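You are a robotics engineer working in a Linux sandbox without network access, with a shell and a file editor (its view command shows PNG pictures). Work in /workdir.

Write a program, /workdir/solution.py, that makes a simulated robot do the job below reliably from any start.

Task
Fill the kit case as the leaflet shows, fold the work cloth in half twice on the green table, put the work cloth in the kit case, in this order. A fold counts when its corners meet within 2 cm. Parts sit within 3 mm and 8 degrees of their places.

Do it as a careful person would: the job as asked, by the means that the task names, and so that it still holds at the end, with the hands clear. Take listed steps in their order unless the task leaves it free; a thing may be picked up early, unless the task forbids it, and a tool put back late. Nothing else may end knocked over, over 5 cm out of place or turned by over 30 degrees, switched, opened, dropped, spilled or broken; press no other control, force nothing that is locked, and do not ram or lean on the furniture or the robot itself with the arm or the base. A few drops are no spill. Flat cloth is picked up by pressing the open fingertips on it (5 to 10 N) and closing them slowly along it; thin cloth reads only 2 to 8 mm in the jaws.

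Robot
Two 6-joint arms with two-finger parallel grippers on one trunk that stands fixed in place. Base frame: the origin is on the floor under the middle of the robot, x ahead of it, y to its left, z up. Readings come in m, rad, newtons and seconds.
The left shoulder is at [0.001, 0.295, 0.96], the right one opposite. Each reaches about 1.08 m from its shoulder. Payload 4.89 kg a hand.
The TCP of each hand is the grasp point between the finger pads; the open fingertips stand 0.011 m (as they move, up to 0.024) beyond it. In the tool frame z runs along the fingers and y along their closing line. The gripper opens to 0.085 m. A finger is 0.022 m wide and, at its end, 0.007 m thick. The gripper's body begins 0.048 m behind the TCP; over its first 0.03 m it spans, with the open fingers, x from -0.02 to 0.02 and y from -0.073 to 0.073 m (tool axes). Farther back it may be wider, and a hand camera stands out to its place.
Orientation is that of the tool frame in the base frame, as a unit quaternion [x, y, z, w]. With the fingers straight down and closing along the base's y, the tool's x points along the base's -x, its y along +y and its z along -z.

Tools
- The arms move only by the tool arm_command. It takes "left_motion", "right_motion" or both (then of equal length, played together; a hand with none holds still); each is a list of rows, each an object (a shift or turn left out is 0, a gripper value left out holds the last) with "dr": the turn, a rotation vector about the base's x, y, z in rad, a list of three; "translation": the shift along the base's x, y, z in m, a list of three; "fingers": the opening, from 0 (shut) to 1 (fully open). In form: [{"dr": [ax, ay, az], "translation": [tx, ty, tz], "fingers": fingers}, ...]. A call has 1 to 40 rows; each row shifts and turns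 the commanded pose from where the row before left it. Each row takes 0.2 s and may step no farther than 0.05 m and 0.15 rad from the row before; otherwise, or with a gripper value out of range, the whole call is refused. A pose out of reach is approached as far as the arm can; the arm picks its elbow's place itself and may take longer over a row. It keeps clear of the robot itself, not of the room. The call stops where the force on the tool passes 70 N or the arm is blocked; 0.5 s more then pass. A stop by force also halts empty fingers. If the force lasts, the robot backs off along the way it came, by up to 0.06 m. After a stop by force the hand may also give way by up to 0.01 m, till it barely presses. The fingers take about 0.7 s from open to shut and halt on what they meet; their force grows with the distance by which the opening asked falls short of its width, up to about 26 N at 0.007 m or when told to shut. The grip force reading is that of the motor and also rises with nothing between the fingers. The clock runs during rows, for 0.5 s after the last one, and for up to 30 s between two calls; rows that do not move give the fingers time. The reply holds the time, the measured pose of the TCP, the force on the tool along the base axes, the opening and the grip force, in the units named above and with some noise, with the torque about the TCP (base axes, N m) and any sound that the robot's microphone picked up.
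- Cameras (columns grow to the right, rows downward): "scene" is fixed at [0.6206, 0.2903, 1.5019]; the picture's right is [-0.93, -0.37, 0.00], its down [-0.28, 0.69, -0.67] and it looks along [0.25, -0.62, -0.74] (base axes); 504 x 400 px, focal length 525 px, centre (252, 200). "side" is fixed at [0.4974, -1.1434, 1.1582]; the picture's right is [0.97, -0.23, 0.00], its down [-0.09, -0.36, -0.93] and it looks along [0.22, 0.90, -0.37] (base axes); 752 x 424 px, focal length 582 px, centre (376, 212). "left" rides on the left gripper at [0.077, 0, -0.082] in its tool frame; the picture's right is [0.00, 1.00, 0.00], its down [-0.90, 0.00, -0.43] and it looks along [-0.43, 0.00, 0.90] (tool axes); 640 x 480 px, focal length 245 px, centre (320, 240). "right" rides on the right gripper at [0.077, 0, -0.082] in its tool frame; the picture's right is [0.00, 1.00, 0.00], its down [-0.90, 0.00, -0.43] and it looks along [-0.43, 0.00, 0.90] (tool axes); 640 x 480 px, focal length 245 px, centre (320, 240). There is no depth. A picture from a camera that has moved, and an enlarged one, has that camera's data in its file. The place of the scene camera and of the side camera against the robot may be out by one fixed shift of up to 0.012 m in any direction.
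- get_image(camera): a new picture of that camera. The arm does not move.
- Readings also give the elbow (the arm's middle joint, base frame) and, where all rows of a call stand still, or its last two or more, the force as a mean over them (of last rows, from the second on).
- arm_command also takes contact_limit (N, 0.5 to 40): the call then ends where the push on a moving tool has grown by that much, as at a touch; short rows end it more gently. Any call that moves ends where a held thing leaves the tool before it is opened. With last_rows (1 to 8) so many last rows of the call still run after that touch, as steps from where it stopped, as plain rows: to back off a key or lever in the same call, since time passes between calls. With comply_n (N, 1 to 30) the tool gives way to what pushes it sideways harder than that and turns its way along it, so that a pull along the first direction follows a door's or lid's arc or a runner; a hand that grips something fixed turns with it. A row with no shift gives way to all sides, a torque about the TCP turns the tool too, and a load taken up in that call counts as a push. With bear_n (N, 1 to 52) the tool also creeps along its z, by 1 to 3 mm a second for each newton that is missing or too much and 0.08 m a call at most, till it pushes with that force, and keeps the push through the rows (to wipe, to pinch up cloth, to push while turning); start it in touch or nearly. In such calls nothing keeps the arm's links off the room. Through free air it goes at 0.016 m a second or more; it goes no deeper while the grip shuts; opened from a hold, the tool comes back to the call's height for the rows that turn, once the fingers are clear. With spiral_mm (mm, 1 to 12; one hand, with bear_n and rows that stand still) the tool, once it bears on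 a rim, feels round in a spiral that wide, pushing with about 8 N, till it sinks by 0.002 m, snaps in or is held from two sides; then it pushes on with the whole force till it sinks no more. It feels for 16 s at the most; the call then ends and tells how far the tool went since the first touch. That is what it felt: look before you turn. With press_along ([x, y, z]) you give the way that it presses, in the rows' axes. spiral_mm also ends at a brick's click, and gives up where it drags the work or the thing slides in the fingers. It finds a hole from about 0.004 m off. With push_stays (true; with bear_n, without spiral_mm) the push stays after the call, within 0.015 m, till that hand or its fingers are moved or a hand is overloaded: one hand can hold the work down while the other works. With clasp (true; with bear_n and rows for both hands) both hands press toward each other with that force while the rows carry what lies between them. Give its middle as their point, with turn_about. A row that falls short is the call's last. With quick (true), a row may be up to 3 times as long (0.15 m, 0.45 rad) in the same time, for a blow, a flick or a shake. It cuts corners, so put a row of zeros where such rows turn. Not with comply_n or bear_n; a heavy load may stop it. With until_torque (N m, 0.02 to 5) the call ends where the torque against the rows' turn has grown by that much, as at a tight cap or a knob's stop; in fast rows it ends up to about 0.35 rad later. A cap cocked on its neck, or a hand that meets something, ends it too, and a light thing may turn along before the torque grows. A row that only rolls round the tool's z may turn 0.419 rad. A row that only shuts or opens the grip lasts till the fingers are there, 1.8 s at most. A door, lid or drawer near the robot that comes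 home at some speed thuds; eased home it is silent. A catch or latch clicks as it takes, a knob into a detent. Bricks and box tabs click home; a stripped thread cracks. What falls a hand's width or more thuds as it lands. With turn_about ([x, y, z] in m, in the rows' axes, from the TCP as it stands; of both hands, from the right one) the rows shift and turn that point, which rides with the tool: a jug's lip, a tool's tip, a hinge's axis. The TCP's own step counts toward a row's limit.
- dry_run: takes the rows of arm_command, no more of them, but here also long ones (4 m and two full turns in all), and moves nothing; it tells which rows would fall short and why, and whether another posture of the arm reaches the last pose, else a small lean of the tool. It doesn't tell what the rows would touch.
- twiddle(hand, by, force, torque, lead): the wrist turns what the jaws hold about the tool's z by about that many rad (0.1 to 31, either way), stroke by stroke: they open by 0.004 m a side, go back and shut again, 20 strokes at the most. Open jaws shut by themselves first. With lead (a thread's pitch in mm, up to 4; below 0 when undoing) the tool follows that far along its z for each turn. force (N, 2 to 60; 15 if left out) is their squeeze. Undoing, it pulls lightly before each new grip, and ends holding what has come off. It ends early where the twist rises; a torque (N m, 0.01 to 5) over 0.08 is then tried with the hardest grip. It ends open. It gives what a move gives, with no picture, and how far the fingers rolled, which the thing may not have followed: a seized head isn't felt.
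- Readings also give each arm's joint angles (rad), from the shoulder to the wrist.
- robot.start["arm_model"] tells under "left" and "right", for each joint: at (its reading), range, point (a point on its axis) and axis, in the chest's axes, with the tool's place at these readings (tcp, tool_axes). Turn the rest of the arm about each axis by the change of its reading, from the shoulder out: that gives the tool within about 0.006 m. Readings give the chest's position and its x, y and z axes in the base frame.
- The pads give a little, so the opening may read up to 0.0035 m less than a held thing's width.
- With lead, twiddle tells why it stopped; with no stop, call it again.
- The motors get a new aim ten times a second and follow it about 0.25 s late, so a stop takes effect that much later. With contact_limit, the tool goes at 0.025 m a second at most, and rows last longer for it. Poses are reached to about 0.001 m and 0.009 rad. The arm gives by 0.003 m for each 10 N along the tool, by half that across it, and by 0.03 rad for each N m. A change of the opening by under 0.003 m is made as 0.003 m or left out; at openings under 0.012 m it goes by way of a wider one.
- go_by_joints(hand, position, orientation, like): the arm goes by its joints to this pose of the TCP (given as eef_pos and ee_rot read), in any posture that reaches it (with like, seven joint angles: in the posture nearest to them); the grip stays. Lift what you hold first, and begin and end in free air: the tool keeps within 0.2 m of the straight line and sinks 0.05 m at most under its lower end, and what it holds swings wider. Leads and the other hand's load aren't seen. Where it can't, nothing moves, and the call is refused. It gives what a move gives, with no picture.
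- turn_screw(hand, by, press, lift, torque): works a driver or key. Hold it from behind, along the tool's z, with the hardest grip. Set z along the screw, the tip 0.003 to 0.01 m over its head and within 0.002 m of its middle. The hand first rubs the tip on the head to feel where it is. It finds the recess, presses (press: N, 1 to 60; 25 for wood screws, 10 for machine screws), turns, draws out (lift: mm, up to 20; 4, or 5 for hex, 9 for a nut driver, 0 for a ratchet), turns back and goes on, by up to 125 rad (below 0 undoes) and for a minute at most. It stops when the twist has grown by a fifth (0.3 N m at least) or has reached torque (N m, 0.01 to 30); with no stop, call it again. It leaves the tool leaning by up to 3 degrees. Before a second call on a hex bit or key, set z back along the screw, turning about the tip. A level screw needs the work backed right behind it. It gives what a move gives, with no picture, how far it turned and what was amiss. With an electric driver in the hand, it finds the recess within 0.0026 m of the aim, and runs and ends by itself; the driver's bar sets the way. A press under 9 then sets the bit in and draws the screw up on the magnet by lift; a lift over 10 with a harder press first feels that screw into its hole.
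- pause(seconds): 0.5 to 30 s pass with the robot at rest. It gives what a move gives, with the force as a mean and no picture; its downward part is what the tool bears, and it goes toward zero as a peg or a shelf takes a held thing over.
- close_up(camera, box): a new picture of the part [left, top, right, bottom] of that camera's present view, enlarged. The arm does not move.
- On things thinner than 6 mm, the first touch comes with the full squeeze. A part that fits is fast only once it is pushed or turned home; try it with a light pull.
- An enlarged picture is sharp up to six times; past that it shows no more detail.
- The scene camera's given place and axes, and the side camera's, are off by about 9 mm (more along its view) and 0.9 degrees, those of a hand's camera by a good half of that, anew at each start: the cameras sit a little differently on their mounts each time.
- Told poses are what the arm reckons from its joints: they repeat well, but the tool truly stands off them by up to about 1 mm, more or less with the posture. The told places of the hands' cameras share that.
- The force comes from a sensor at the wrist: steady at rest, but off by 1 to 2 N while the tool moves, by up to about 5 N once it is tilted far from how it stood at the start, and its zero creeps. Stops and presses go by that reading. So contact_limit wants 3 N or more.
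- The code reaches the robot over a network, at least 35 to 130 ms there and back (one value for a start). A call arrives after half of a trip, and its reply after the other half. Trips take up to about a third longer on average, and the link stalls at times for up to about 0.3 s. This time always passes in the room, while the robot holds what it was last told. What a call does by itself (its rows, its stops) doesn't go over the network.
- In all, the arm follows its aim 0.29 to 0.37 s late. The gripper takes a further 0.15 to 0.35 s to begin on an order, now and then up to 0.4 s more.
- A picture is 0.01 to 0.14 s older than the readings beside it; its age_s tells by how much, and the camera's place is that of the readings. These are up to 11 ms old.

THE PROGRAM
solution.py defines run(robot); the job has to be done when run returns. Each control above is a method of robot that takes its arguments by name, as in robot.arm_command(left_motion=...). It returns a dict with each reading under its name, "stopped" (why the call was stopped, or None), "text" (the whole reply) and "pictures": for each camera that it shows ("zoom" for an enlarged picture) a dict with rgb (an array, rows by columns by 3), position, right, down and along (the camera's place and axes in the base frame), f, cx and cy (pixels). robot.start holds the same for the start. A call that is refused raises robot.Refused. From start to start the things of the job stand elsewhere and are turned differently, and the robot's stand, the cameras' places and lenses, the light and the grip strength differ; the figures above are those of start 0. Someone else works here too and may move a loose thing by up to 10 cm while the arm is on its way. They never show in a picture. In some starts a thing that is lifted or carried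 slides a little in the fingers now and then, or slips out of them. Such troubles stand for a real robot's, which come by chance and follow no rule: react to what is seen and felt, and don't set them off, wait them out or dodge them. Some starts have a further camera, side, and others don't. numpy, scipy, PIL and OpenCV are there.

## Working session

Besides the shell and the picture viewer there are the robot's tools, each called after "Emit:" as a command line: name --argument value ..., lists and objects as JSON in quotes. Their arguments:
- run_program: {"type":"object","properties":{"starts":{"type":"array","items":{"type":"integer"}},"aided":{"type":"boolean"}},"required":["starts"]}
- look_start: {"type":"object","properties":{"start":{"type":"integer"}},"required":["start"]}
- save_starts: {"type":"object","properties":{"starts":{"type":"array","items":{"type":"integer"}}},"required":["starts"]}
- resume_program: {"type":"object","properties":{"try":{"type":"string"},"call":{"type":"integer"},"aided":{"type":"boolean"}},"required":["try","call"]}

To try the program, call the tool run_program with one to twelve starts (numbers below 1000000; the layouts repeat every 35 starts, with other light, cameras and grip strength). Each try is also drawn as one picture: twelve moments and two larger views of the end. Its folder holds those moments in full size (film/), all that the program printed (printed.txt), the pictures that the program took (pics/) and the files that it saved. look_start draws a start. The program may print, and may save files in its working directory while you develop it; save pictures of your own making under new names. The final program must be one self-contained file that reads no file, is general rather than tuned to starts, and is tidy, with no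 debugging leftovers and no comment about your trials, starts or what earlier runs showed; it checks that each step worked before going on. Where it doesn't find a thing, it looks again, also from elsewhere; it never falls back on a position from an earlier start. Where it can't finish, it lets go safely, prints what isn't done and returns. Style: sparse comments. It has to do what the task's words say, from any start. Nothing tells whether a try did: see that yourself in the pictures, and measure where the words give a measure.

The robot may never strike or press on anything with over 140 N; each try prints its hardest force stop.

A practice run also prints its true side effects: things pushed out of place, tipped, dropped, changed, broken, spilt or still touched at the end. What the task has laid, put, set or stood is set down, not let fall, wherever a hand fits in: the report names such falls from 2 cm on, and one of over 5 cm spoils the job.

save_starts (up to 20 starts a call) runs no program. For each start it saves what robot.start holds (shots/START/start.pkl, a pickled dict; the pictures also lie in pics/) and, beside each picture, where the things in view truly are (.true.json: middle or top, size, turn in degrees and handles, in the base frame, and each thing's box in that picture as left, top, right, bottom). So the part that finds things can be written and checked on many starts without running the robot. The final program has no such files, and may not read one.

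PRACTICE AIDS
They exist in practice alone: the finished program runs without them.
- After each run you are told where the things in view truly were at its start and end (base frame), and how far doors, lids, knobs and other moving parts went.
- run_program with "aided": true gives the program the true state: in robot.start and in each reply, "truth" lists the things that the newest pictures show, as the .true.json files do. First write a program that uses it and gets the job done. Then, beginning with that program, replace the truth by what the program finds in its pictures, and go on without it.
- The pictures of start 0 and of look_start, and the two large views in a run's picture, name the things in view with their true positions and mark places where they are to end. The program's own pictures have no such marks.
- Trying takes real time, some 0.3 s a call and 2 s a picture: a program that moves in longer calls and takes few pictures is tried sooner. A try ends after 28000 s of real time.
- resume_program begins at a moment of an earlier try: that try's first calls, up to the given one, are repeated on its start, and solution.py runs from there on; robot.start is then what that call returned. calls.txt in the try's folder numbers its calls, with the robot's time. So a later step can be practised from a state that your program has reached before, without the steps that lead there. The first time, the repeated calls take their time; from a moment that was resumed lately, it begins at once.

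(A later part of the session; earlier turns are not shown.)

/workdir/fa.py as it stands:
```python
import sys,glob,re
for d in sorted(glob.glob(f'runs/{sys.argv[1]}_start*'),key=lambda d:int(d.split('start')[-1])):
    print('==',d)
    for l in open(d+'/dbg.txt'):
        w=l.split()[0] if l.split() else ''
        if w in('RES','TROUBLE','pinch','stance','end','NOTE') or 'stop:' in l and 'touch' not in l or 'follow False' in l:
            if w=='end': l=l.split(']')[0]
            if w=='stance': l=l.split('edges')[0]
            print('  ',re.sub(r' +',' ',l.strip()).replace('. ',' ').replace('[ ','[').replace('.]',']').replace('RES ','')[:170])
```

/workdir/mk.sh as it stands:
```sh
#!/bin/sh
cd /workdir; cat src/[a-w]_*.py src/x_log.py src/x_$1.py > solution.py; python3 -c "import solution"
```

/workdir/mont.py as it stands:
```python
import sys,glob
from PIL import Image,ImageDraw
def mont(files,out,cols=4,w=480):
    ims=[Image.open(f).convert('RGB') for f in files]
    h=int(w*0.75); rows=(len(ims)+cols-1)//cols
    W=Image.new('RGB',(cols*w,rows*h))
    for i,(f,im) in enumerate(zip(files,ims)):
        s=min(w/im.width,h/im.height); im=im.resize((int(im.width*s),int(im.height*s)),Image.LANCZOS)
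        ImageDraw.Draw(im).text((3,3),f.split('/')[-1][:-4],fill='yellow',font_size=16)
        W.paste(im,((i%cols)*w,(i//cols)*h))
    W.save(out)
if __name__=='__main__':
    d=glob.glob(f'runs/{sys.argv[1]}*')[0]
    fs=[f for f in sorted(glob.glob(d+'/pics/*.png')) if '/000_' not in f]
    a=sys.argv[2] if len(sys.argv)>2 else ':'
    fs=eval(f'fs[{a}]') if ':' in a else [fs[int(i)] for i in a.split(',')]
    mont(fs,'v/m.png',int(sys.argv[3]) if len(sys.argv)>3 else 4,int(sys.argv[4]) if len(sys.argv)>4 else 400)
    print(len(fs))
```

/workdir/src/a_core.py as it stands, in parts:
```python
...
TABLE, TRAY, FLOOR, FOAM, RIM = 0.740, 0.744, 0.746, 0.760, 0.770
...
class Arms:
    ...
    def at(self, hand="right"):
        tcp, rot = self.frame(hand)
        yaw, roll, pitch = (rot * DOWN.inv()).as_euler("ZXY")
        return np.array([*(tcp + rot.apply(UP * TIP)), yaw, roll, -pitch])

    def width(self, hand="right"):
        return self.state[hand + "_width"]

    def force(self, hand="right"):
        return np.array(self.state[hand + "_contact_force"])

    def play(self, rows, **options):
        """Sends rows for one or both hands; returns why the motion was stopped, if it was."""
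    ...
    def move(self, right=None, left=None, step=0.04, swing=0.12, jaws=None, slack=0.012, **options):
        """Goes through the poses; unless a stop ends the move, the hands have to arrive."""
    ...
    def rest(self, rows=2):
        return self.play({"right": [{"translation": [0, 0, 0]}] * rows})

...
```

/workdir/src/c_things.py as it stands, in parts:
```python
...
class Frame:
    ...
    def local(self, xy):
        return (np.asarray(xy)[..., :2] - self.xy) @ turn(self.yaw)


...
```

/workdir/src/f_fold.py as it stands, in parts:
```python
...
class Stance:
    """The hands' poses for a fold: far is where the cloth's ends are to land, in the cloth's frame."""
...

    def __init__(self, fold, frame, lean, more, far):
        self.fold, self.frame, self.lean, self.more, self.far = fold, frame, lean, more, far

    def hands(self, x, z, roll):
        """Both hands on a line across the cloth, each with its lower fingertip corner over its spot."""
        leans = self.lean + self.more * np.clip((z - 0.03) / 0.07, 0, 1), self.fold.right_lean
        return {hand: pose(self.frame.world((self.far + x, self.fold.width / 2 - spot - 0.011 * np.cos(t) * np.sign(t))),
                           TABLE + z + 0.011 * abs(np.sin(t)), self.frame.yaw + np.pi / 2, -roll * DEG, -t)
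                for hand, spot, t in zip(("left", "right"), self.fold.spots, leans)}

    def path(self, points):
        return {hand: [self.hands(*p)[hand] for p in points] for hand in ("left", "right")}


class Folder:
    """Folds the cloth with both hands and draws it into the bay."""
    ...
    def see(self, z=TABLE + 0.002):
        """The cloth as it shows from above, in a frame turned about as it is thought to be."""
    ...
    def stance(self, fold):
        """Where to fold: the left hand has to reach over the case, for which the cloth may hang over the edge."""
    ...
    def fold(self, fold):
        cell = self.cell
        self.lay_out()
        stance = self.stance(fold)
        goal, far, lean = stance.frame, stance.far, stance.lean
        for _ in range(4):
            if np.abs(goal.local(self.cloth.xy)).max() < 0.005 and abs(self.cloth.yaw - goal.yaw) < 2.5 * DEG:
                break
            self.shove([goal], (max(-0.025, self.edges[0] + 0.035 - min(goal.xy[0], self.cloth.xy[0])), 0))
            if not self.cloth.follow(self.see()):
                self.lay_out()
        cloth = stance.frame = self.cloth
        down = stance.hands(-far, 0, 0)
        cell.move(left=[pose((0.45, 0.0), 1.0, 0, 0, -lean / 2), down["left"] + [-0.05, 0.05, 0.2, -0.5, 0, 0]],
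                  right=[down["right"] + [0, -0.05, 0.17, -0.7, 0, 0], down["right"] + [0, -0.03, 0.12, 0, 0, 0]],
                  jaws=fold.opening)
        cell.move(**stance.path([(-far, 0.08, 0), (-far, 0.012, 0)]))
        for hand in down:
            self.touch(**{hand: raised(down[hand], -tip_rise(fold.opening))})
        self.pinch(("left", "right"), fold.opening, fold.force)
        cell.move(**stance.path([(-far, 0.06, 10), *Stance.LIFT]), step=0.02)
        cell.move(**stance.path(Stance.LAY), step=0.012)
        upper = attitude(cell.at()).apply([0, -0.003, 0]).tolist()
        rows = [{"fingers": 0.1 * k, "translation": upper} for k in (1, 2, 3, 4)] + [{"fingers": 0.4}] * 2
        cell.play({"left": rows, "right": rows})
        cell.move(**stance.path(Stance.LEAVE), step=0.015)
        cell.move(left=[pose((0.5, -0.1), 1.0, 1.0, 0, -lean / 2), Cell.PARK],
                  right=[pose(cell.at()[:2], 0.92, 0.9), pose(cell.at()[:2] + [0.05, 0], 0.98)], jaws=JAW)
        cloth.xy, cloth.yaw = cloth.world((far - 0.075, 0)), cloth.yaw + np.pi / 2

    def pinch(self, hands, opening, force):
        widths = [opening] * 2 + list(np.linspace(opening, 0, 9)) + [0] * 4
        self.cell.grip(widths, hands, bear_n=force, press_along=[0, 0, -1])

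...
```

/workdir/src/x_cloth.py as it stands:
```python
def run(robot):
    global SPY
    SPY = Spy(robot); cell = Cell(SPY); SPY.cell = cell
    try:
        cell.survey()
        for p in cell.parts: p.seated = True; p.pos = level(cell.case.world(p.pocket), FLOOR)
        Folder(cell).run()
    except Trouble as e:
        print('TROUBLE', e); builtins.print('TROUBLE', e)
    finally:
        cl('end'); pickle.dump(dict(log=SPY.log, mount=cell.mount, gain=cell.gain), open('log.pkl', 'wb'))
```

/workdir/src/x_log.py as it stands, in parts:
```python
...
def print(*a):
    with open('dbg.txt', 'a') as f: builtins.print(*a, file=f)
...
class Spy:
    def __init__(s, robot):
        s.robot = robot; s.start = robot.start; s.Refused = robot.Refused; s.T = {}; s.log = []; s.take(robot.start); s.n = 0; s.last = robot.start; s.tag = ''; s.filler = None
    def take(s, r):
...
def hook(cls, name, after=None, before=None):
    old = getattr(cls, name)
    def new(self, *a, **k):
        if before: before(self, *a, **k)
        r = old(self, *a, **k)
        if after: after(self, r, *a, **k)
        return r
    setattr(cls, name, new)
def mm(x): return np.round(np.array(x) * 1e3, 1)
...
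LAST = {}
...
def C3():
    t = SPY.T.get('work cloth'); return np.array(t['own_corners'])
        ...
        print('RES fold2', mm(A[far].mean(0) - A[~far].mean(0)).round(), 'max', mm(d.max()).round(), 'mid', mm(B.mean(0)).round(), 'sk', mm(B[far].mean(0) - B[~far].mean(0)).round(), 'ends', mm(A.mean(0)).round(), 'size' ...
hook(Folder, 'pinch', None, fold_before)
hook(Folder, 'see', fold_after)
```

View /workdir/v/m.png

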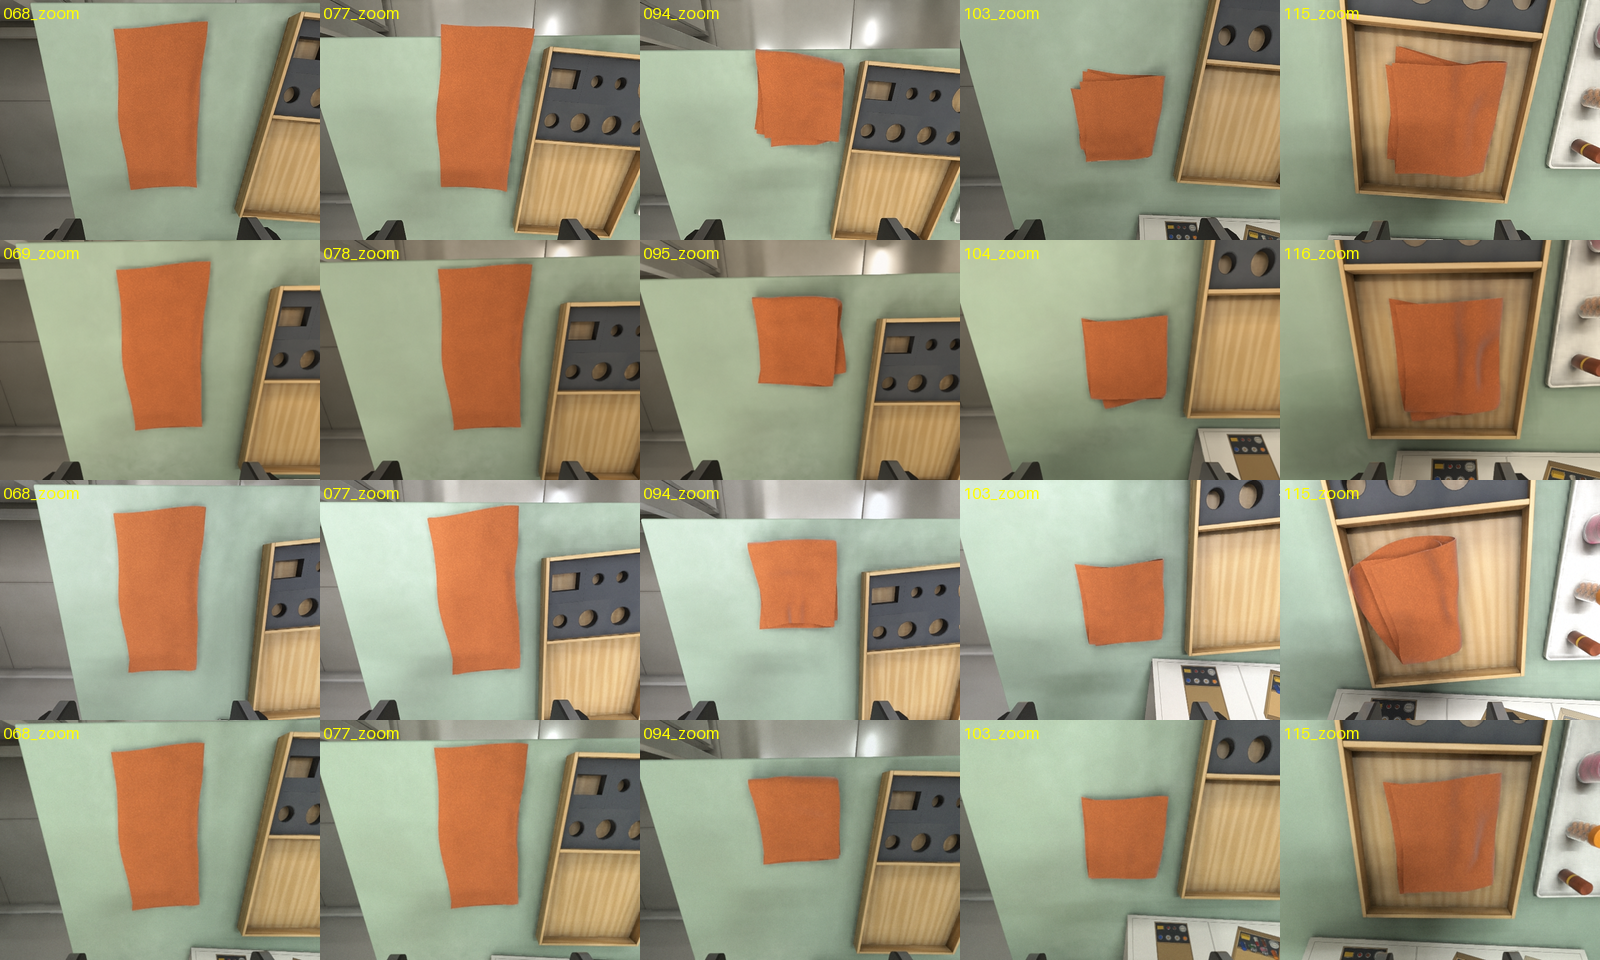

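```bash
cd /workdir; cat >> src/x_log.py <<'E'
def trace(s, r, *a, **k):
    if getattr(SPY, 'trace', 0) > 0:
        SPY.trace -= 1; SPY.get_image(camera='right'); SPY.get_image(camera='left')
        if 'side' in SPY.start['pictures']:
            c = SPY.start['pictures']['side']; d = np.array([c['right'], c['down'], c['along']]) @ (s.at()[:3] + [0, 0.04, -0.03] - np.array(c['position'])); u, v = c['cx'] + c['f'] * d[0] / d[2], c['cy'] + c['f'] * d[1] / d[2]
            SPY.close_up(camera='side', box=[int(max(0, u - 150)), int(max(0, v - 90)), int(min(752, u + 150)), int(min(424, v + 90))])
        C = C3(); F = LAST['F']; B = LAST['off']; order = np.argsort(B[:, 0] // 0.5 * 10 + B[:, 1])
        print('TR', np.round(np.c_[F.local(C), C[:, 2] - TABLE][order] * 1e3).astype(int).tolist(), mm([s.width('left'), s.width()]))
hook(Arms, 'play', trace)
def arm_trace(s, h, o, f):
    if len(h) == 2 and o > 0.04 and TRACE:
        SPY.trace = 7; trace(s.cell, 0)
hook(Folder, 'pinch', None, arm_trace)
old = Folder.pinch
TRACE = True
E
python3 - <<'E'
s=open('/workdir/src/x_log.py').read()
s=s.replace("hook(Folder, 'pinch', None, fold_before)\n","")
s=s.replace("old = Folder.pinch\n","hook(Folder, 'pinch', None, fold_before)\n")
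s=s.replace("s.tag = ''; s.filler = None","s.tag = ''; s.filler = None; s.trace = 0")
open('/workdir/src/x_log.py','w').write(s)
s=open('/workdir/fa.py').read()
s=s.replace("'NOTE')","'NOTE','TR')")
open('/workdir/fa.py','w').write(s)
E
./mk.sh cloth
```

```text
(no output)
```

Emit:
run_program --starts '[5,8,3]' --aided true

```text
start 5: the program ran to its end; ended at 206 s after 112 calls; force stops 0; side effects: none; picture: runs/040_start5/film.png
truly, at the start (base frame, m): kit case middle [0.75, -0.205, 0.755], turned -95.0 degrees; amber bead tube middle [0.787, -0.031, 0.772], turned -91.0 degrees; rose kit spool middle [0.723, -0.029, 0.766], turned -91.0 degrees; mint kit spool middle [0.788, 0.035, 0.766], turned -91.0 degrees; blue bead tube middle [0.724, 0.037, 0.772], turned -91.0 degrees; clasp tin middle [0.651, -0.027, 0.759], turned -91.0 degrees; needle case middle [0.845, -0.031, 0.77], turned -91.0 degrees; glue stick middle [0.846, 0.035, 0.775], turned -91.0 degrees; wax block middle [0.652, 0.04, 0.76], turned -1.0 degrees; work cloth middle [0.825, -0.493, 0.741], its own corners [[0.713, -0.338, 0.741], [0.672, -0.595, 0.741], [0.93, -0.64, 0.741], [0.972, -0.384, 0.741]], 100% lying open; green table top [0.9, -0.045, 0.74], turned -90.0 degrees; kit case top [0.814, -0.211, 0.746], turned -95.0 degrees; goods tray middle [0.742, 0.003, 0.746], turned -91.0 degrees; teal t-shirt middle [0.757, 0.317, 0.762], its own corners (two of the hem, then the upper outer ends) [[0.706, 0.31, 0.745], [0.725, 0.319, 0.742], [0.795, 0.26, 0.741], [0.673, 0.395, 0.741]], the middle of its top edge [0.805, 0.361, 0.742], 23% lying open
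truly, at the end (base frame, m): kit case middle [0.75, -0.205, 0.755], turned -95.0 degrees; amber bead tube middle [0.787, -0.031, 0.772], turned -91.0 degrees; rose kit spool middle [0.723, -0.029, 0.766], turned -91.0 degrees; mint kit spool middle [0.788, 0.035, 0.766], turned -91.0 degrees; blue bead tube middle [0.724, 0.037, 0.772], turned -91.0 degrees; clasp tin middle [0.651, -0.027, 0.759], turned -91.0 degrees; needle case middle [0.845, -0.031, 0.77], turned -91.0 degrees; glue stick middle [0.846, 0.035, 0.775], turned -91.0 degrees; wax block middle [0.652, 0.04, 0.76], turned -1.0 degrees; work cloth middle [0.815, -0.202, 0.754], its own corners [[0.759, -0.263, 0.751], [0.745, -0.253, 0.749], [0.744, -0.253, 0.747], [0.757, -0.258, 0.752]], 25% lying open; green table top [0.9, -0.045, 0.74], turned -90.0 degrees; kit case top [0.814, -0.211, 0.746], turned -95.0 degrees; kit leaflet middle [1.094, -0.177, 0.873], turned -93.0 degrees; goods tray middle [0.742, 0.003, 0.746], turned -91.0 degrees; teal t-shirt middle [0.757, 0.317, 0.762], its own corners (two of the hem, then the upper outer ends) [[0.706, 0.31, 0.745], [0.725, 0.319, 0.742], [0.795, 0.26, 0.741], [0.673, 0.395, 0.741]], the middle of its top edge [0.805, 0.361, 0.742], 23% lying open

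start 8: the program ran to its end; ended at 252 s after 152 calls; force stops 0; side effects: none; picture: runs/040_start8/film.png
truly, at the start (base frame, m): kit case middle [0.783, -0.14, 0.755], turned -90.0 degrees; amber bead tube middle [0.79, 0.021, 0.772], turned -88.0 degrees; rose kit spool middle [0.726, 0.018, 0.766], turned -88.0 degrees; mint kit spool middle [0.787, 0.086, 0.766], turned -88.0 degrees; blue bead tube middle [0.723, 0.084, 0.772], turned -88.0 degrees; clasp tin middle [0.654, 0.016, 0.759], turned -88.0 degrees; needle case middle [0.848, 0.023, 0.77], turned -88.0 degrees; glue stick middle [0.845, 0.089, 0.775], turned -88.0 degrees; wax block middle [0.651, 0.083, 0.76], turned 2.0 degrees; work cloth middle [0.837, -0.445, 0.741], its own corners [[0.689, -0.324, 0.741], [0.714, -0.583, 0.741], [0.975, -0.562, 0.741], [0.951, -0.303, 0.741]], 100% lying open; green table top [0.9, 0.005, 0.74], turned -90.0 degrees; kit case top [0.847, -0.14, 0.746], turned -90.0 degrees; goods tray middle [0.742, 0.052, 0.746], turned -88.0 degrees; teal t-shirt middle [0.757, 0.367, 0.762], its own corners (two of the hem, then the upper outer ends) [[0.706, 0.36, 0.745], [0.725, 0.369, 0.742], [0.795, 0.31, 0.741], [0.673, 0.445, 0.741]], the middle of its top edge [0.805, 0.411, 0.742], 23% lying open; calculator middle [0.45, -0.73, 0.81], turned 174.0 degrees
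truly, at the end (base frame, m): kit case middle [0.783, -0.14, 0.755], turned -90.0 degrees; amber bead tube middle [0.79, 0.021, 0.772], turned -88.0 degrees; rose kit spool middle [0.726, 0.018, 0.766], turned -88.0 degrees; mint kit spool middle [0.787, 0.086, 0.766], turned -88.0 degrees; blue bead tube middle [0.723, 0.084, 0.772], turned -88.0 degrees; clasp tin middle [0.654, 0.016, 0.759], turned -88.0 degrees; needle case middle [0.848, 0.023, 0.77], turned -88.0 degrees; glue stick middle [0.845, 0.089, 0.775], turned -88.0 degrees; wax block middle [0.651, 0.083, 0.76], turned 2.0 degrees; work cloth middle [0.848, -0.13, 0.752], its own corners [[0.778, -0.192, 0.748], [0.79, -0.191, 0.747], [0.801, -0.2, 0.748], [0.789, -0.188, 0.752]], 26% lying open; green table top [0.9, 0.005, 0.74], turned -90.0 degrees; kit case top [0.847, -0.14, 0.746], turned -90.0 degrees; kit leaflet middle [1.075, 0.0, 0.873], turned -91.0 degrees; goods tray middle [0.742, 0.052, 0.746], turned -88.0 degrees; teal t-shirt middle [0.757, 0.367, 0.762], its own corners (two of the hem, then the upper outer ends) [[0.706, 0.36, 0.745], [0.725, 0.369, 0.742], [0.795, 0.31, 0.741], [0.673, 0.445, 0.741]], the middle of its top edge [0.805, 0.411, 0.742], 23% lying open

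start 3: the program ran to its end; ended at 191 s after 112 calls; force stops 0; side effects: none; picture: runs/040_start3/film.png
truly, at the start (base frame, m): kit case middle [0.789, -0.151, 0.755], turned -95.0 degrees; amber bead tube middle [0.804, 0.019, 0.772], turned -90.0 degrees; rose kit spool middle [0.74, 0.019, 0.766], turned -90.0 degrees; mint kit spool middle [0.804, 0.085, 0.766], turned -90.0 degrees; blue bead tube middle [0.74, 0.085, 0.772], turned -90.0 degrees; clasp tin middle [0.668, 0.021, 0.759], turned -90.0 degrees; needle case middle [0.862, 0.019, 0.77], turned -90.0 degrees; glue stick middle [0.862, 0.085, 0.775], turned -90.0 degrees; wax block middle [0.668, 0.088, 0.76], turned 0.0 degrees; work cloth middle [0.748, -0.417, 0.741], its own corners [[0.607, -0.289, 0.741], [0.619, -0.549, 0.741], [0.881, -0.54, 0.741], [0.869, -0.28, 0.741]], 100% lying open; green table top [0.9, 0.005, 0.74], turned -90.0 degrees; kit case top [0.853, -0.157, 0.746], turned -95.0 degrees; goods tray middle [0.758, 0.052, 0.746], turned -90.0 degrees; calculator middle [0.45, -0.73, 0.81], turned 174.0 degrees; rubber stamp middle [0.48, -0.85, 0.839], turned -172.0 degrees; teal t-shirt middle [0.758, 0.367, 0.762], its own corners (two of the hem, then the upper outer ends) [[0.706, 0.36, 0.745], [0.725, 0.368, 0.742], [0.795, 0.309, 0.741], [0.673, 0.445, 0.741]], the middle of its top edge [0.805, 0.411, 0.742], 23% lying open
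truly, at the end (base frame, m): kit case middle [0.789, -0.151, 0.755], turned -95.0 degrees; amber bead tube middle [0.804, 0.019, 0.772], turned -90.0 degrees; rose kit spool middle [0.74, 0.019, 0.766], turned -90.0 degrees; mint kit spool middle [0.804, 0.085, 0.766], turned -90.0 degrees; blue bead tube middle [0.74, 0.085, 0.772], turned -90.0 degrees; clasp tin middle [0.668, 0.021, 0.759], turned -90.0 degrees; needle case middle [0.862, 0.019, 0.77], turned -90.0 degrees; glue stick middle [0.862, 0.085, 0.775], turned -90.0 degrees; wax block middle [0.668, 0.088, 0.76], turned 0.0 degrees; work cloth middle [0.852, -0.141, 0.753], its own corners [[0.78, -0.194, 0.75], [0.78, -0.189, 0.748], [0.781, -0.185, 0.747], [0.79, -0.193, 0.752]], 23% lying open; green table top [0.9, 0.005, 0.74], turned -90.0 degrees; kit case top [0.853, -0.157, 0.746], turned -95.0 degrees; kit leaflet middle [1.1, 0.018, 0.873], turned -95.0 degrees; goods tray middle [0.758, 0.052, 0.746], turned -90.0 degrees; teal t-shirt middle [0.758, 0.367, 0.762], its own corners (two of the hem, then the upper outer ends) [[0.706, 0.36, 0.745], [0.725, 0.368, 0.742], [0.795, 0.309, 0.741], [0.673, 0.445, 0.741]], the middle of its top edge [0.805, 0.411, 0.742], 23% lying open
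```

```bash
cd /workdir; python3 fa.py 040; ls runs/040_start5/pics runs/040_start8/pics runs/040_start3/pics | tr '\n' ' '
```

```text
== runs/040_start3
   stance [0.705 -0.423] 0 lean 25 0 0.055
   pinch [39] None [(1.9, 7.9, 5.4), (1.9, 5.9, 1.2)]
   fold1 L [-7 -1] R [1 -0] mid [-0 -0] ends [28 -2] size [258 129] 330
   stance [0.705 -0.358] 0 lean 25 0 0.055
   TR [[-128, -66, 2], [-128, -65, 1], [132, -68, 1], [130, -60, 3]] [56.3 56.3]
   TR [[-101, -67, 3], [-102, -67, 1], [107, -67, 1], [105, -59, 3]] [7.2 6.1]
   pinch [72] None [(7.2, 9.1, 6.6), (6.1, 8.7, 3.9)]
   TR [[55, -60, 22], [66, -69, 23], [82, -62, 21], [81, -53, 28]] [5.1 4 ]
   TR [[2, -68, 1], [11, -70, 1], [20, -65, 4], [16, -56, 6]] [4.8 4 ]
   TR [[1, -68, 1], [11, -70, 1], [20, -65, 4], [16, -56, 6]] [34.4 33.9]
   TR [[1, -68, 1], [11, -70, 1], [19, -65, 4], [15, -56, 6]] [34.4 33.9]
   TR [[1, -68, 1], [11, -70, 1], [19, -65, 4], [15, -56, 6]] [85.1 85.1]
   fold2 [11 9] max 19.0 mid [2 -65] sk [259 2] ends [12 -65] size [128 124] 169
   pinch [105] None [(8.0, 9.9, 3.4)]
   end pairs [4, 5, 10, 10, 11, 13
== runs/040_start5
   stance [0.663 -0.463] 0 lean 25 0 0.055
   pinch [39] None [(2.1, 6.3, 4.8), (2.1, 7.1, 1.0)]
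   fold1 L [0 -1] R [4 -1] mid [7 -1] ends [26 -3] size [261 120] 320
   stance [0.685 -0.387] -5 lean 30 0 0.055
   TR [[-127, -66, 0], [-126, -63, -1], [133, -64, 2], [134, -64, 1]] [56.3 56.3]
   TR [[-102, -70, 3], [-101, -66, 1], [108, -65, 3], [111, -66, 1]] [5.9 5.9]
   pinch [72] None [(5.9, 9.4, 7.1), (5.9, 8.6, 3.1)]
   TR [[53, -63, 22], [59, -64, 25], [84, -41, 31], [85, -41, 19]] [2.8 3.2]
   TR [[3, -73, 1], [12, -67, 1], [18, -50, 6], [28, -45, 3]] [2.8 3.2]
   TR [[3, -73, 1], [12, -67, 1], [18, -50, 6], [29, -45, 2]] [33.9 34.3]
   TR [[3, -73, 1], [11, -67, 1], [17, -51, 6], [28, -45, 2]] [33.9 34.3]
   TR [[3, -73, 1], [11, -67, 1], [17, -51, 6], [28, -45, 2]] [85.1 85.1]
   fold2 [15 22] max 38.0 mid [4 -65] sk [260 0] ends [15 -59] size [136 114] 176
   pinch [105] None [(6.6, 9.6, 3.0)]
   end pairs [2, 5, 13, 15, 17, 18
== runs/040_start8
   stance [0.703 -0.421] 0 lean 25 0 0.055
   pinch [79] None [(1.9, 6.8, 5.2), (1.9, 7.3, 1.3)]
   fold1 L [-8 0] R [0 1] mid [-1 1] ends [28 1] size [258 128] 329
   stance [0.703 -0.356] 0 lean 25 0 0.055
   TR [[-129, -64, 3], [-130, -63, 1], [132, -69, 1], [130, -60, 3]] [56.2 55.9]
   TR [[-100, -66, 2], [-103, -64, 1], [106, -69, 1], [105, -58, 3]] [7 5.2]
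   pinch [112] None [(7.0, 8.3, 6.8), (5.2, 10.3, 3.5)]
   TR [[40, -63, 25], [47, -61, 23], [79, -67, 26], [79, -42, 33]] [4.8 4.8]
   TR [[-3, -68, 1], [6, -65, 1], [18, -72, 2], [16, -49, 5]] [4.8 4.8]
   TR [[-4, -68, 1], [5, -64, 1], [17, -72, 2], [15, -49, 5]] [34 34.4]
   TR [[-4, -68, 1], [5, -64, 1], [16, -72, 3], [15, -50, 5]] [34 34.4]
   TR [[-4, -68, 1], [5, -64, 1], [16, -72, 3], [15, -50, 5]] [85.1 85.1]
   fold2 [15 5] max 27.0 mid [1 -64] sk [260 -1] ends [8 -64] size [129 122] 165
   pinch [145] None [(4.1, 8.8, 3.7)]
   end pairs [6, 12, 12, 14, 17, 24
runs/040_start3/pics: 000_left.json 000_left.png 000_right.json 000_right.png 000_scene.json 000_scene.png 000_side.json 000_side.png 004_right.json 004_right.png 007_right.json 007_right.png 010_zoom.json 010_zoom.png 014_zoom.json 014_zoom.png 018_zoom.json 018_zoom.png 021_zoom.json 021_zoom.png 025_zoom.json 025_zoom.png 029_zoom.json 029_zoom.png 032_zoom.json 032_zoom.png 041_zoom.json 041_zoom.png 058_zoom.json 058_zoom.png 067_zoom.json 067_zoom.png 076_zoom.json 076_zoom.png 082_right.json 082_right.png 083_left.json 083_left.png 084_zoom.json 084_zoom.png 087_right.json 087_right.png 088_left.json 088_left.png 089_zoom.json 089_zoom.png 091_right.json 091_right.png 092_left.json 092_left.png 093_zoom.json 093_zoom.png 096_right.json 096_right.png 097_left.json 097_left.png 098_zoom.json 098_zoom.png 100_right.json 100_right.png 101_left.json 101_left.png 102_zoom.json 102_zoom.png 104_right.json 104_right.png 105_left.json 105_left.png 106_zoom.json 106_zoom.png 109_right.json 109_right.png 110_left.json 110_left.png 111_zoom.json 111_zoom.png 114_zoom.json 114_zoom.png 123_zoom.json 123_zoom.png 135_zoom.json 135_zoom.png  runs/040_start5/pics: 000_left.json 000_left.png 000_right.json 000_right.png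 000_scene.json 000_scene.png 000_side.json 000_side.png 004_right.json 004_right.png 007_right.json 007_right.png 010_zoom.json 010_zoom.png 014_zoom.json 014_zoom.png 018_zoom.json 018_zoom.png 021_zoom.json 021_zoom.png 025_zoom.json 025_zoom.png 029_zoom.json 029_zoom.png 032_zoom.json 032_zoom.png 041_zoom.json 041_zoom.png 058_zoom.json 058_zoom.png 067_zoom.json 067_zoom.png 076_zoom.json 076_zoom.png 082_right.json 082_right.png 083_left.json 083_left.png 084_zoom.json 084_zoom.png 087_right.json 087_right.png 088_left.json 088_left.png 089_zoom.json 089_zoom.png 091_right.json 091_right.png 092_left.json 092_left.png 093_zoom.json 093_zoom.png 095_right.json 095_right.png 096_left.json 096_left.png 097_zoom.json 097_zoom.png 100_right.json 100_right.png 101_left.json 101_left.png 102_zoom.json 102_zoom.png 104_right.json 104_right.png 105_left.json 105_left.png 106_zoom.json 106_zoom.png 109_right.json 109_right.png 110_left.json 110_left.png 111_zoom.json 111_zoom.png 114_zoom.json 114_zoom.png 123_zoom.json 123_zoom.png 135_zoom.json 135_zoom.png  runs/040_start8/pics: 000_left.json 000_left.png 000_right.json 000_right.png 000_scene.json 000_scene.png 000_side.json 000_side.png 004_right.json 004_right.png 007_right.json 007_right.png 010_zoom.json 010_zoom.png 014_zoom.json 014_zoom.png 018_zoom.json 018_zoom.png 021_zoom.json 021_zoom.png 025_zoom.json 025_zoom.png 029_right.json 029_right.png 031_right.json 031_right.png 035_zoom.json 035_zoom.png 038_zoom.json 038_zoom.png 042_zoom.json 042_zoom.png 045_zoom.json 045_zoom.png 049_zoom.json 049_zoom.png 053_right.json 053_right.png 055_right.json 055_right.png 059_zoom.json 059_zoom.png 063_zoom.json 063_zoom.png 067_zoom.json 067_zoom.png 070_zoom.json 070_zoom.png 074_zoom.json 074_zoom.png 078_zoom.json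 078_zoom.png 081_zoom.json 081_zoom.png 090_zoom.json 090_zoom.png 107_zoom.json 107_zoom.png 116_zoom.json 116_zoom.png 124_zoom.json 124_zoom.png 130_right.json 130_right.png 131_left.json 131_left.png 132_zoom.json 132_zoom.png 135_right.json 135_right.png 136_left.json 136_left.png 137_zoom.json 137_zoom.png 139_right.json 139_right.png 140_left.json 140_left.png 141_zoom.json 141_zoom.png 143_right.json 143_right.png 144_left.json 144_left.png 145_zoom.json 145_zoom.png 147_right.json 147_right.png 148_left.json 148_left.png 149_zoom.json 149_zoom.png 152_right.json 152_right.png 153_left.json 153_left.png 154_zoom.json 154_zoom.png 156_right.json 156_right.png 157_left.json 157_left.png 158_zoom.json 158_zoom.png 161_zoom.json 161_zoom.png 170_zoom.json 170_zoom.png 181_zoom.json 181_zoom.png 
```

```bash
cd /workdir; python3 - <<'E'
from mont import *
fs=[]
for n,i in ((5,16),(8,30)):
    f=[f for f in sorted(glob.glob(f'runs/040_start{n}/pics/*.png')) if '/000_' not in f]
    k=[j for j,x in enumerate(f) if 'left' in x][0]-1
    fs+=f[k+3:k+12]
mont(fs,'v/m.png',6,330)
E
```

```text
(no output)
```

View /workdir/v/m.png

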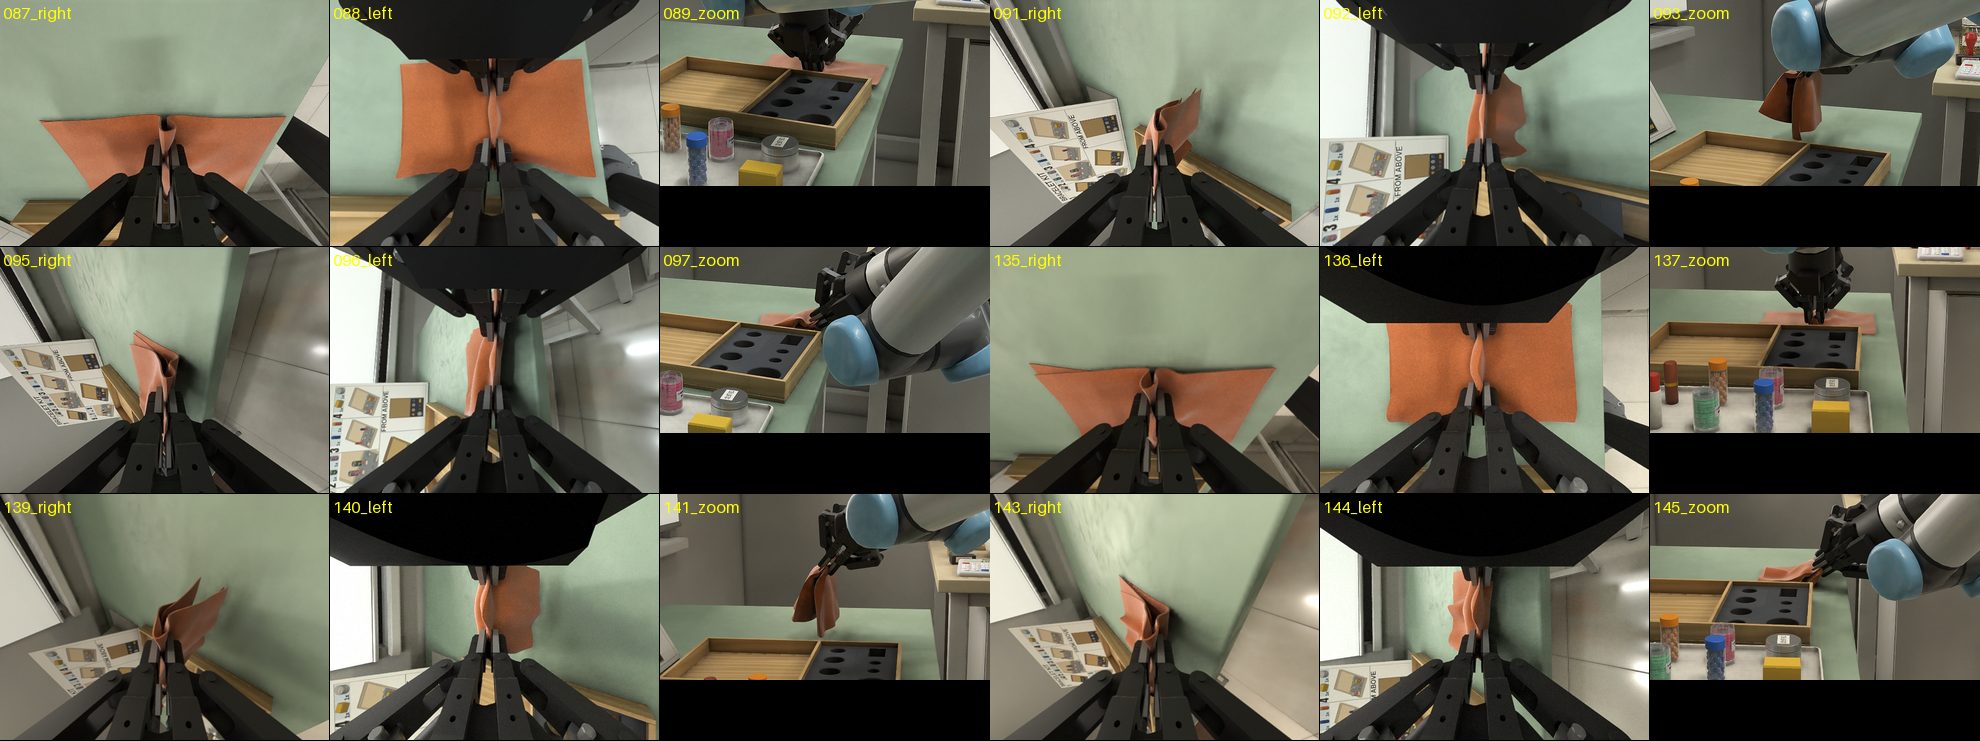

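```bash
cd /workdir; python3 - <<'E'
s=open('src/x_log.py').read()
i=s.index('def trace(')
s=s[:i]+'''def trace(s, tag='', pics=False):
    SPY.get_image(camera='right')
    if pics: SPY.get_image(camera='left')
    if pics and 'side' in SPY.start['pictures']:
        c = SPY.start['pictures']['side']; d = np.array([c['right'], c['down'], c['along']]) @ (s.at()[:3] + [0, 0.04, -0.05] - np.array(c['position'])); u, v = c['cx'] + c['f'] * d[0] / d[2], c['cy'] + c['f'] * d[1] / d[2]
        SPY.close_up(camera='side', box=[int(max(0, u - 100)), int(max(0, v - 75)), int(min(752, u + 100)), int(min(424, v + 75))])
    C = C3(); F = LAST['F']; B = LAST['off']; order = np.argsort(B[:, 0] // 0.5 * 10 + B[:, 1])
    print('TR', tag, np.round(np.c_[F.local(C), C[:, 2] - TABLE][order] * 1e3).astype(int).tolist(), mm([s.width('left'), s.width()]), 'Fy', round(s.force('left')[1], 1), round(s.force()[1], 1))
hook(Folder, 'pinch', None, fold_before)
'''
open('src/x_log.py','w').write(s)
s=open('src/f_fold.py').read()
s=s.replace('''        cell.move(**stance.path([(-far, 0.06, 10), *Stance.LIFT]), step=0.02)
        cell.move(**stance.path(Stance.LAY), step=0.012)
''','''        self.flip(stance)
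''')
s=s.replace('''    def pinch(self''','''    def flip(self, stance):
        cell, far = self.cell, stance.far
        cell.move(**stance.path([(-far, 0.06, 10), *Stance.LIFT]), step=0.02)
        cell.move(**stance.path(Stance.LAY), step=0.012)

    def pinch(self''')
s=s.replace("self.fold.width / 2 - spot - 0.011","self.fold.width / 2 - spot + self.spread * (hand == 'left') - 0.011")
s=s.replace("    def __init__(self, fold, frame, lean, more, far):\n","    def __init__(self, fold, frame, lean, more, far):\n        self.spread = 0.0\n")
open('src/f_fold.py','w').write(s)
s=open('src/x_cloth.py').read()
open('src/x_exp.py','w').write('''flip0 = Folder.flip
def flip(self, st):
    if st.fold.width > 0.2: return flip0(self, st)
    cell, far = self.cell, st.far
    def go(pts, tag, pics=False, **k):
        cell.move(**st.path(pts), **k); cell.rest(3); trace(cell, tag, pics)
    trace(cell, 'pinched')
    go([(-far, 0.05, 0)], 'z50', step=0.012)
    go([(-far, 0.09, 0)], 'z90', step=0.012)
    go([(-far, 0.14, 0)], 'z140', True, step=0.012)
    for sp in (0.003, 0.006, 0.009):
        st.spread = sp; go([(-far, 0.14, 0)], 'sp%g' % sp, sp == 0.009)
    go(Stance.LIFT, 'roll', step=0.02)
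    rows = [{'translation': [d, 0, 0]} for d in (0.02, -0.04, 0.04, -0.04, 0.02, 0, 0, 0, 0, 0)]
    cell.play({'left': rows, 'right': rows}); trace(cell, 'shaken')
    go(Stance.LAY, 'laid', True, step=0.012)
Folder.flip = flip
Folder.stow = lambda s: s.see()
'''+s)
E
./mk.sh exp
```

```text
(no output)
```

Emit:
run_program --starts '[5,8,3]' --aided true

```text
start 5: the program ran to its end; ended at 178 s after 105 calls; force stops 0; side effects: none; picture: runs/041_start5/film.png
truly, at the start (base frame, m): kit case middle [0.75, -0.205, 0.755], turned -95.0 degrees; amber bead tube middle [0.787, -0.031, 0.772], turned -91.0 degrees; rose kit spool middle [0.723, -0.029, 0.766], turned -91.0 degrees; mint kit spool middle [0.788, 0.035, 0.766], turned -91.0 degrees; blue bead tube middle [0.724, 0.037, 0.772], turned -91.0 degrees; clasp tin middle [0.651, -0.027, 0.759], turned -91.0 degrees; needle case middle [0.845, -0.031, 0.77], turned -91.0 degrees; glue stick middle [0.846, 0.035, 0.775], turned -91.0 degrees; wax block middle [0.652, 0.04, 0.76], turned -1.0 degrees; work cloth middle [0.825, -0.493, 0.741], its own corners [[0.713, -0.338, 0.741], [0.672, -0.595, 0.741], [0.93, -0.64, 0.741], [0.972, -0.384, 0.741]], 100% lying open; green table top [0.9, -0.045, 0.74], turned -90.0 degrees; kit case top [0.814, -0.211, 0.746], turned -95.0 degrees; goods tray middle [0.742, 0.003, 0.746], turned -91.0 degrees; teal t-shirt middle [0.757, 0.317, 0.762], its own corners (two of the hem, then the upper outer ends) [[0.706, 0.31, 0.745], [0.725, 0.319, 0.742], [0.795, 0.26, 0.741], [0.673, 0.395, 0.741]], the middle of its top edge [0.805, 0.361, 0.742], 23% lying open
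truly, at the end (base frame, m): kit case middle [0.75, -0.205, 0.755], turned -95.0 degrees; amber bead tube middle [0.787, -0.031, 0.772], turned -91.0 degrees; rose kit spool middle [0.723, -0.029, 0.766], turned -91.0 degrees; mint kit spool middle [0.788, 0.035, 0.766], turned -91.0 degrees; blue bead tube middle [0.724, 0.037, 0.772], turned -91.0 degrees; clasp tin middle [0.651, -0.027, 0.759], turned -91.0 degrees; needle case middle [0.845, -0.031, 0.77], turned -91.0 degrees; glue stick middle [0.846, 0.035, 0.775], turned -91.0 degrees; wax block middle [0.652, 0.04, 0.76], turned -1.0 degrees; work cloth middle [0.642, -0.375, 0.745], its own corners [[0.709, -0.449, 0.741], [0.692, -0.437, 0.741], [0.684, -0.442, 0.741], [0.694, -0.451, 0.744]], 29% lying open; green table top [0.9, -0.045, 0.74], turned -90.0 degrees; kit case top [0.814, -0.211, 0.746], turned -95.0 degrees; teal t-shirt middle [0.757, 0.317, 0.762], its own corners (two of the hem, then the upper outer ends) [[0.706, 0.31, 0.745], [0.725, 0.319, 0.742], [0.795, 0.26, 0.741], [0.673, 0.395, 0.741]], the middle of its top edge [0.805, 0.361, 0.742], 23% lying open

start 8: the program ran to its end; ended at 177 s after 105 calls; force stops 0; side effects: none; picture: runs/041_start8/film.png
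truly, at the start (base frame, m): kit case middle [0.783, -0.14, 0.755], turned -90.0 degrees; amber bead tube middle [0.79, 0.021, 0.772], turned -88.0 degrees; rose kit spool middle [0.726, 0.018, 0.766], turned -88.0 degrees; mint kit spool middle [0.787, 0.086, 0.766], turned -88.0 degrees; blue bead tube middle [0.723, 0.084, 0.772], turned -88.0 degrees; clasp tin middle [0.654, 0.016, 0.759], turned -88.0 degrees; needle case middle [0.848, 0.023, 0.77], turned -88.0 degrees; glue stick middle [0.845, 0.089, 0.775], turned -88.0 degrees; wax block middle [0.651, 0.083, 0.76], turned 2.0 degrees; work cloth middle [0.837, -0.445, 0.741], its own corners [[0.689, -0.324, 0.741], [0.714, -0.583, 0.741], [0.975, -0.562, 0.741], [0.951, -0.303, 0.741]], 100% lying open; green table top [0.9, 0.005, 0.74], turned -90.0 degrees; kit case top [0.847, -0.14, 0.746], turned -90.0 degrees; goods tray middle [0.742, 0.052, 0.746], turned -88.0 degrees; teal t-shirt middle [0.757, 0.367, 0.762], its own corners (two of the hem, then the upper outer ends) [[0.706, 0.36, 0.745], [0.725, 0.369, 0.742], [0.795, 0.31, 0.741], [0.673, 0.445, 0.741]], the middle of its top edge [0.805, 0.411, 0.742], 23% lying open; calculator middle [0.45, -0.73, 0.81], turned 174.0 degrees
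truly, at the end (base frame, m): kit case middle [0.783, -0.14, 0.755], turned -90.0 degrees; amber bead tube middle [0.79, 0.021, 0.772], turned -88.0 degrees; rose kit spool middle [0.726, 0.018, 0.766], turned -88.0 degrees; mint kit spool middle [0.787, 0.086, 0.766], turned -88.0 degrees; blue bead tube middle [0.723, 0.084, 0.772], turned -88.0 degrees; clasp tin middle [0.654, 0.016, 0.759], turned -88.0 degrees; needle case middle [0.848, 0.023, 0.77], turned -88.0 degrees; glue stick middle [0.845, 0.089, 0.775], turned -88.0 degrees; wax block middle [0.651, 0.083, 0.76], turned 2.0 degrees; work cloth middle [0.66, -0.352, 0.745], its own corners [[0.732, -0.412, 0.744], [0.725, -0.42, 0.741], [0.706, -0.42, 0.741], [0.722, -0.399, 0.746]], 28% lying open; green table top [0.9, 0.005, 0.74], turned -90.0 degrees; kit case top [0.847, -0.14, 0.746], turned -90.0 degrees; teal t-shirt middle [0.757, 0.367, 0.762], its own corners (two of the hem, then the upper outer ends) [[0.706, 0.36, 0.745], [0.725, 0.369, 0.742], [0.795, 0.31, 0.741], [0.673, 0.445, 0.741]], the middle of its top edge [0.805, 0.411, 0.742], 23% lying open

start 3: the program ran to its end; ended at 196 s after 125 calls; force stops 0; side effects: none; picture: runs/041_start3/film.png
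truly, at the start (base frame, m): kit case middle [0.789, -0.151, 0.755], turned -95.0 degrees; amber bead tube middle [0.804, 0.019, 0.772], turned -90.0 degrees; rose kit spool middle [0.74, 0.019, 0.766], turned -90.0 degrees; mint kit spool middle [0.804, 0.085, 0.766], turned -90.0 degrees; blue bead tube middle [0.74, 0.085, 0.772], turned -90.0 degrees; clasp tin middle [0.668, 0.021, 0.759], turned -90.0 degrees; needle case middle [0.862, 0.019, 0.77], turned -90.0 degrees; glue stick middle [0.862, 0.085, 0.775], turned -90.0 degrees; wax block middle [0.668, 0.088, 0.76], turned 0.0 degrees; work cloth middle [0.748, -0.417, 0.741], its own corners [[0.607, -0.289, 0.741], [0.619, -0.549, 0.741], [0.881, -0.54, 0.741], [0.869, -0.28, 0.741]], 100% lying open; green table top [0.9, 0.005, 0.74], turned -90.0 degrees; kit case top [0.853, -0.157, 0.746], turned -95.0 degrees; goods tray middle [0.758, 0.052, 0.746], turned -90.0 degrees; calculator middle [0.45, -0.73, 0.81], turned 174.0 degrees; rubber stamp middle [0.48, -0.85, 0.839], turned -172.0 degrees; teal t-shirt middle [0.758, 0.367, 0.762], its own corners (two of the hem, then the upper outer ends) [[0.706, 0.36, 0.745], [0.725, 0.368, 0.742], [0.795, 0.309, 0.741], [0.673, 0.445, 0.741]], the middle of its top edge [0.805, 0.411, 0.742], 23% lying open
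truly, at the end (base frame, m): kit case middle [0.789, -0.151, 0.755], turned -95.0 degrees; amber bead tube middle [0.804, 0.019, 0.772], turned -90.0 degrees; rose kit spool middle [0.74, 0.019, 0.766], turned -90.0 degrees; mint kit spool middle [0.804, 0.085, 0.766], turned -90.0 degrees; blue bead tube middle [0.74, 0.085, 0.772], turned -90.0 degrees; clasp tin middle [0.668, 0.021, 0.759], turned -90.0 degrees; needle case middle [0.862, 0.019, 0.77], turned -90.0 degrees; glue stick middle [0.862, 0.085, 0.775], turned -90.0 degrees; wax block middle [0.668, 0.088, 0.76], turned 0.0 degrees; work cloth middle [0.658, -0.344, 0.746], its own corners [[0.719, -0.418, 0.742], [0.718, -0.403, 0.741], [0.711, -0.407, 0.741], [0.714, -0.412, 0.745]], 27% lying open; green table top [0.9, 0.005, 0.74], turned -90.0 degrees; kit case top [0.853, -0.157, 0.746], turned -95.0 degrees; teal t-shirt middle [0.758, 0.367, 0.762], its own corners (two of the hem, then the upper outer ends) [[0.706, 0.36, 0.745], [0.725, 0.368, 0.742], [0.795, 0.309, 0.741], [0.673, 0.445, 0.741]], the middle of its top edge [0.805, 0.411, 0.742], 23% lying open
```

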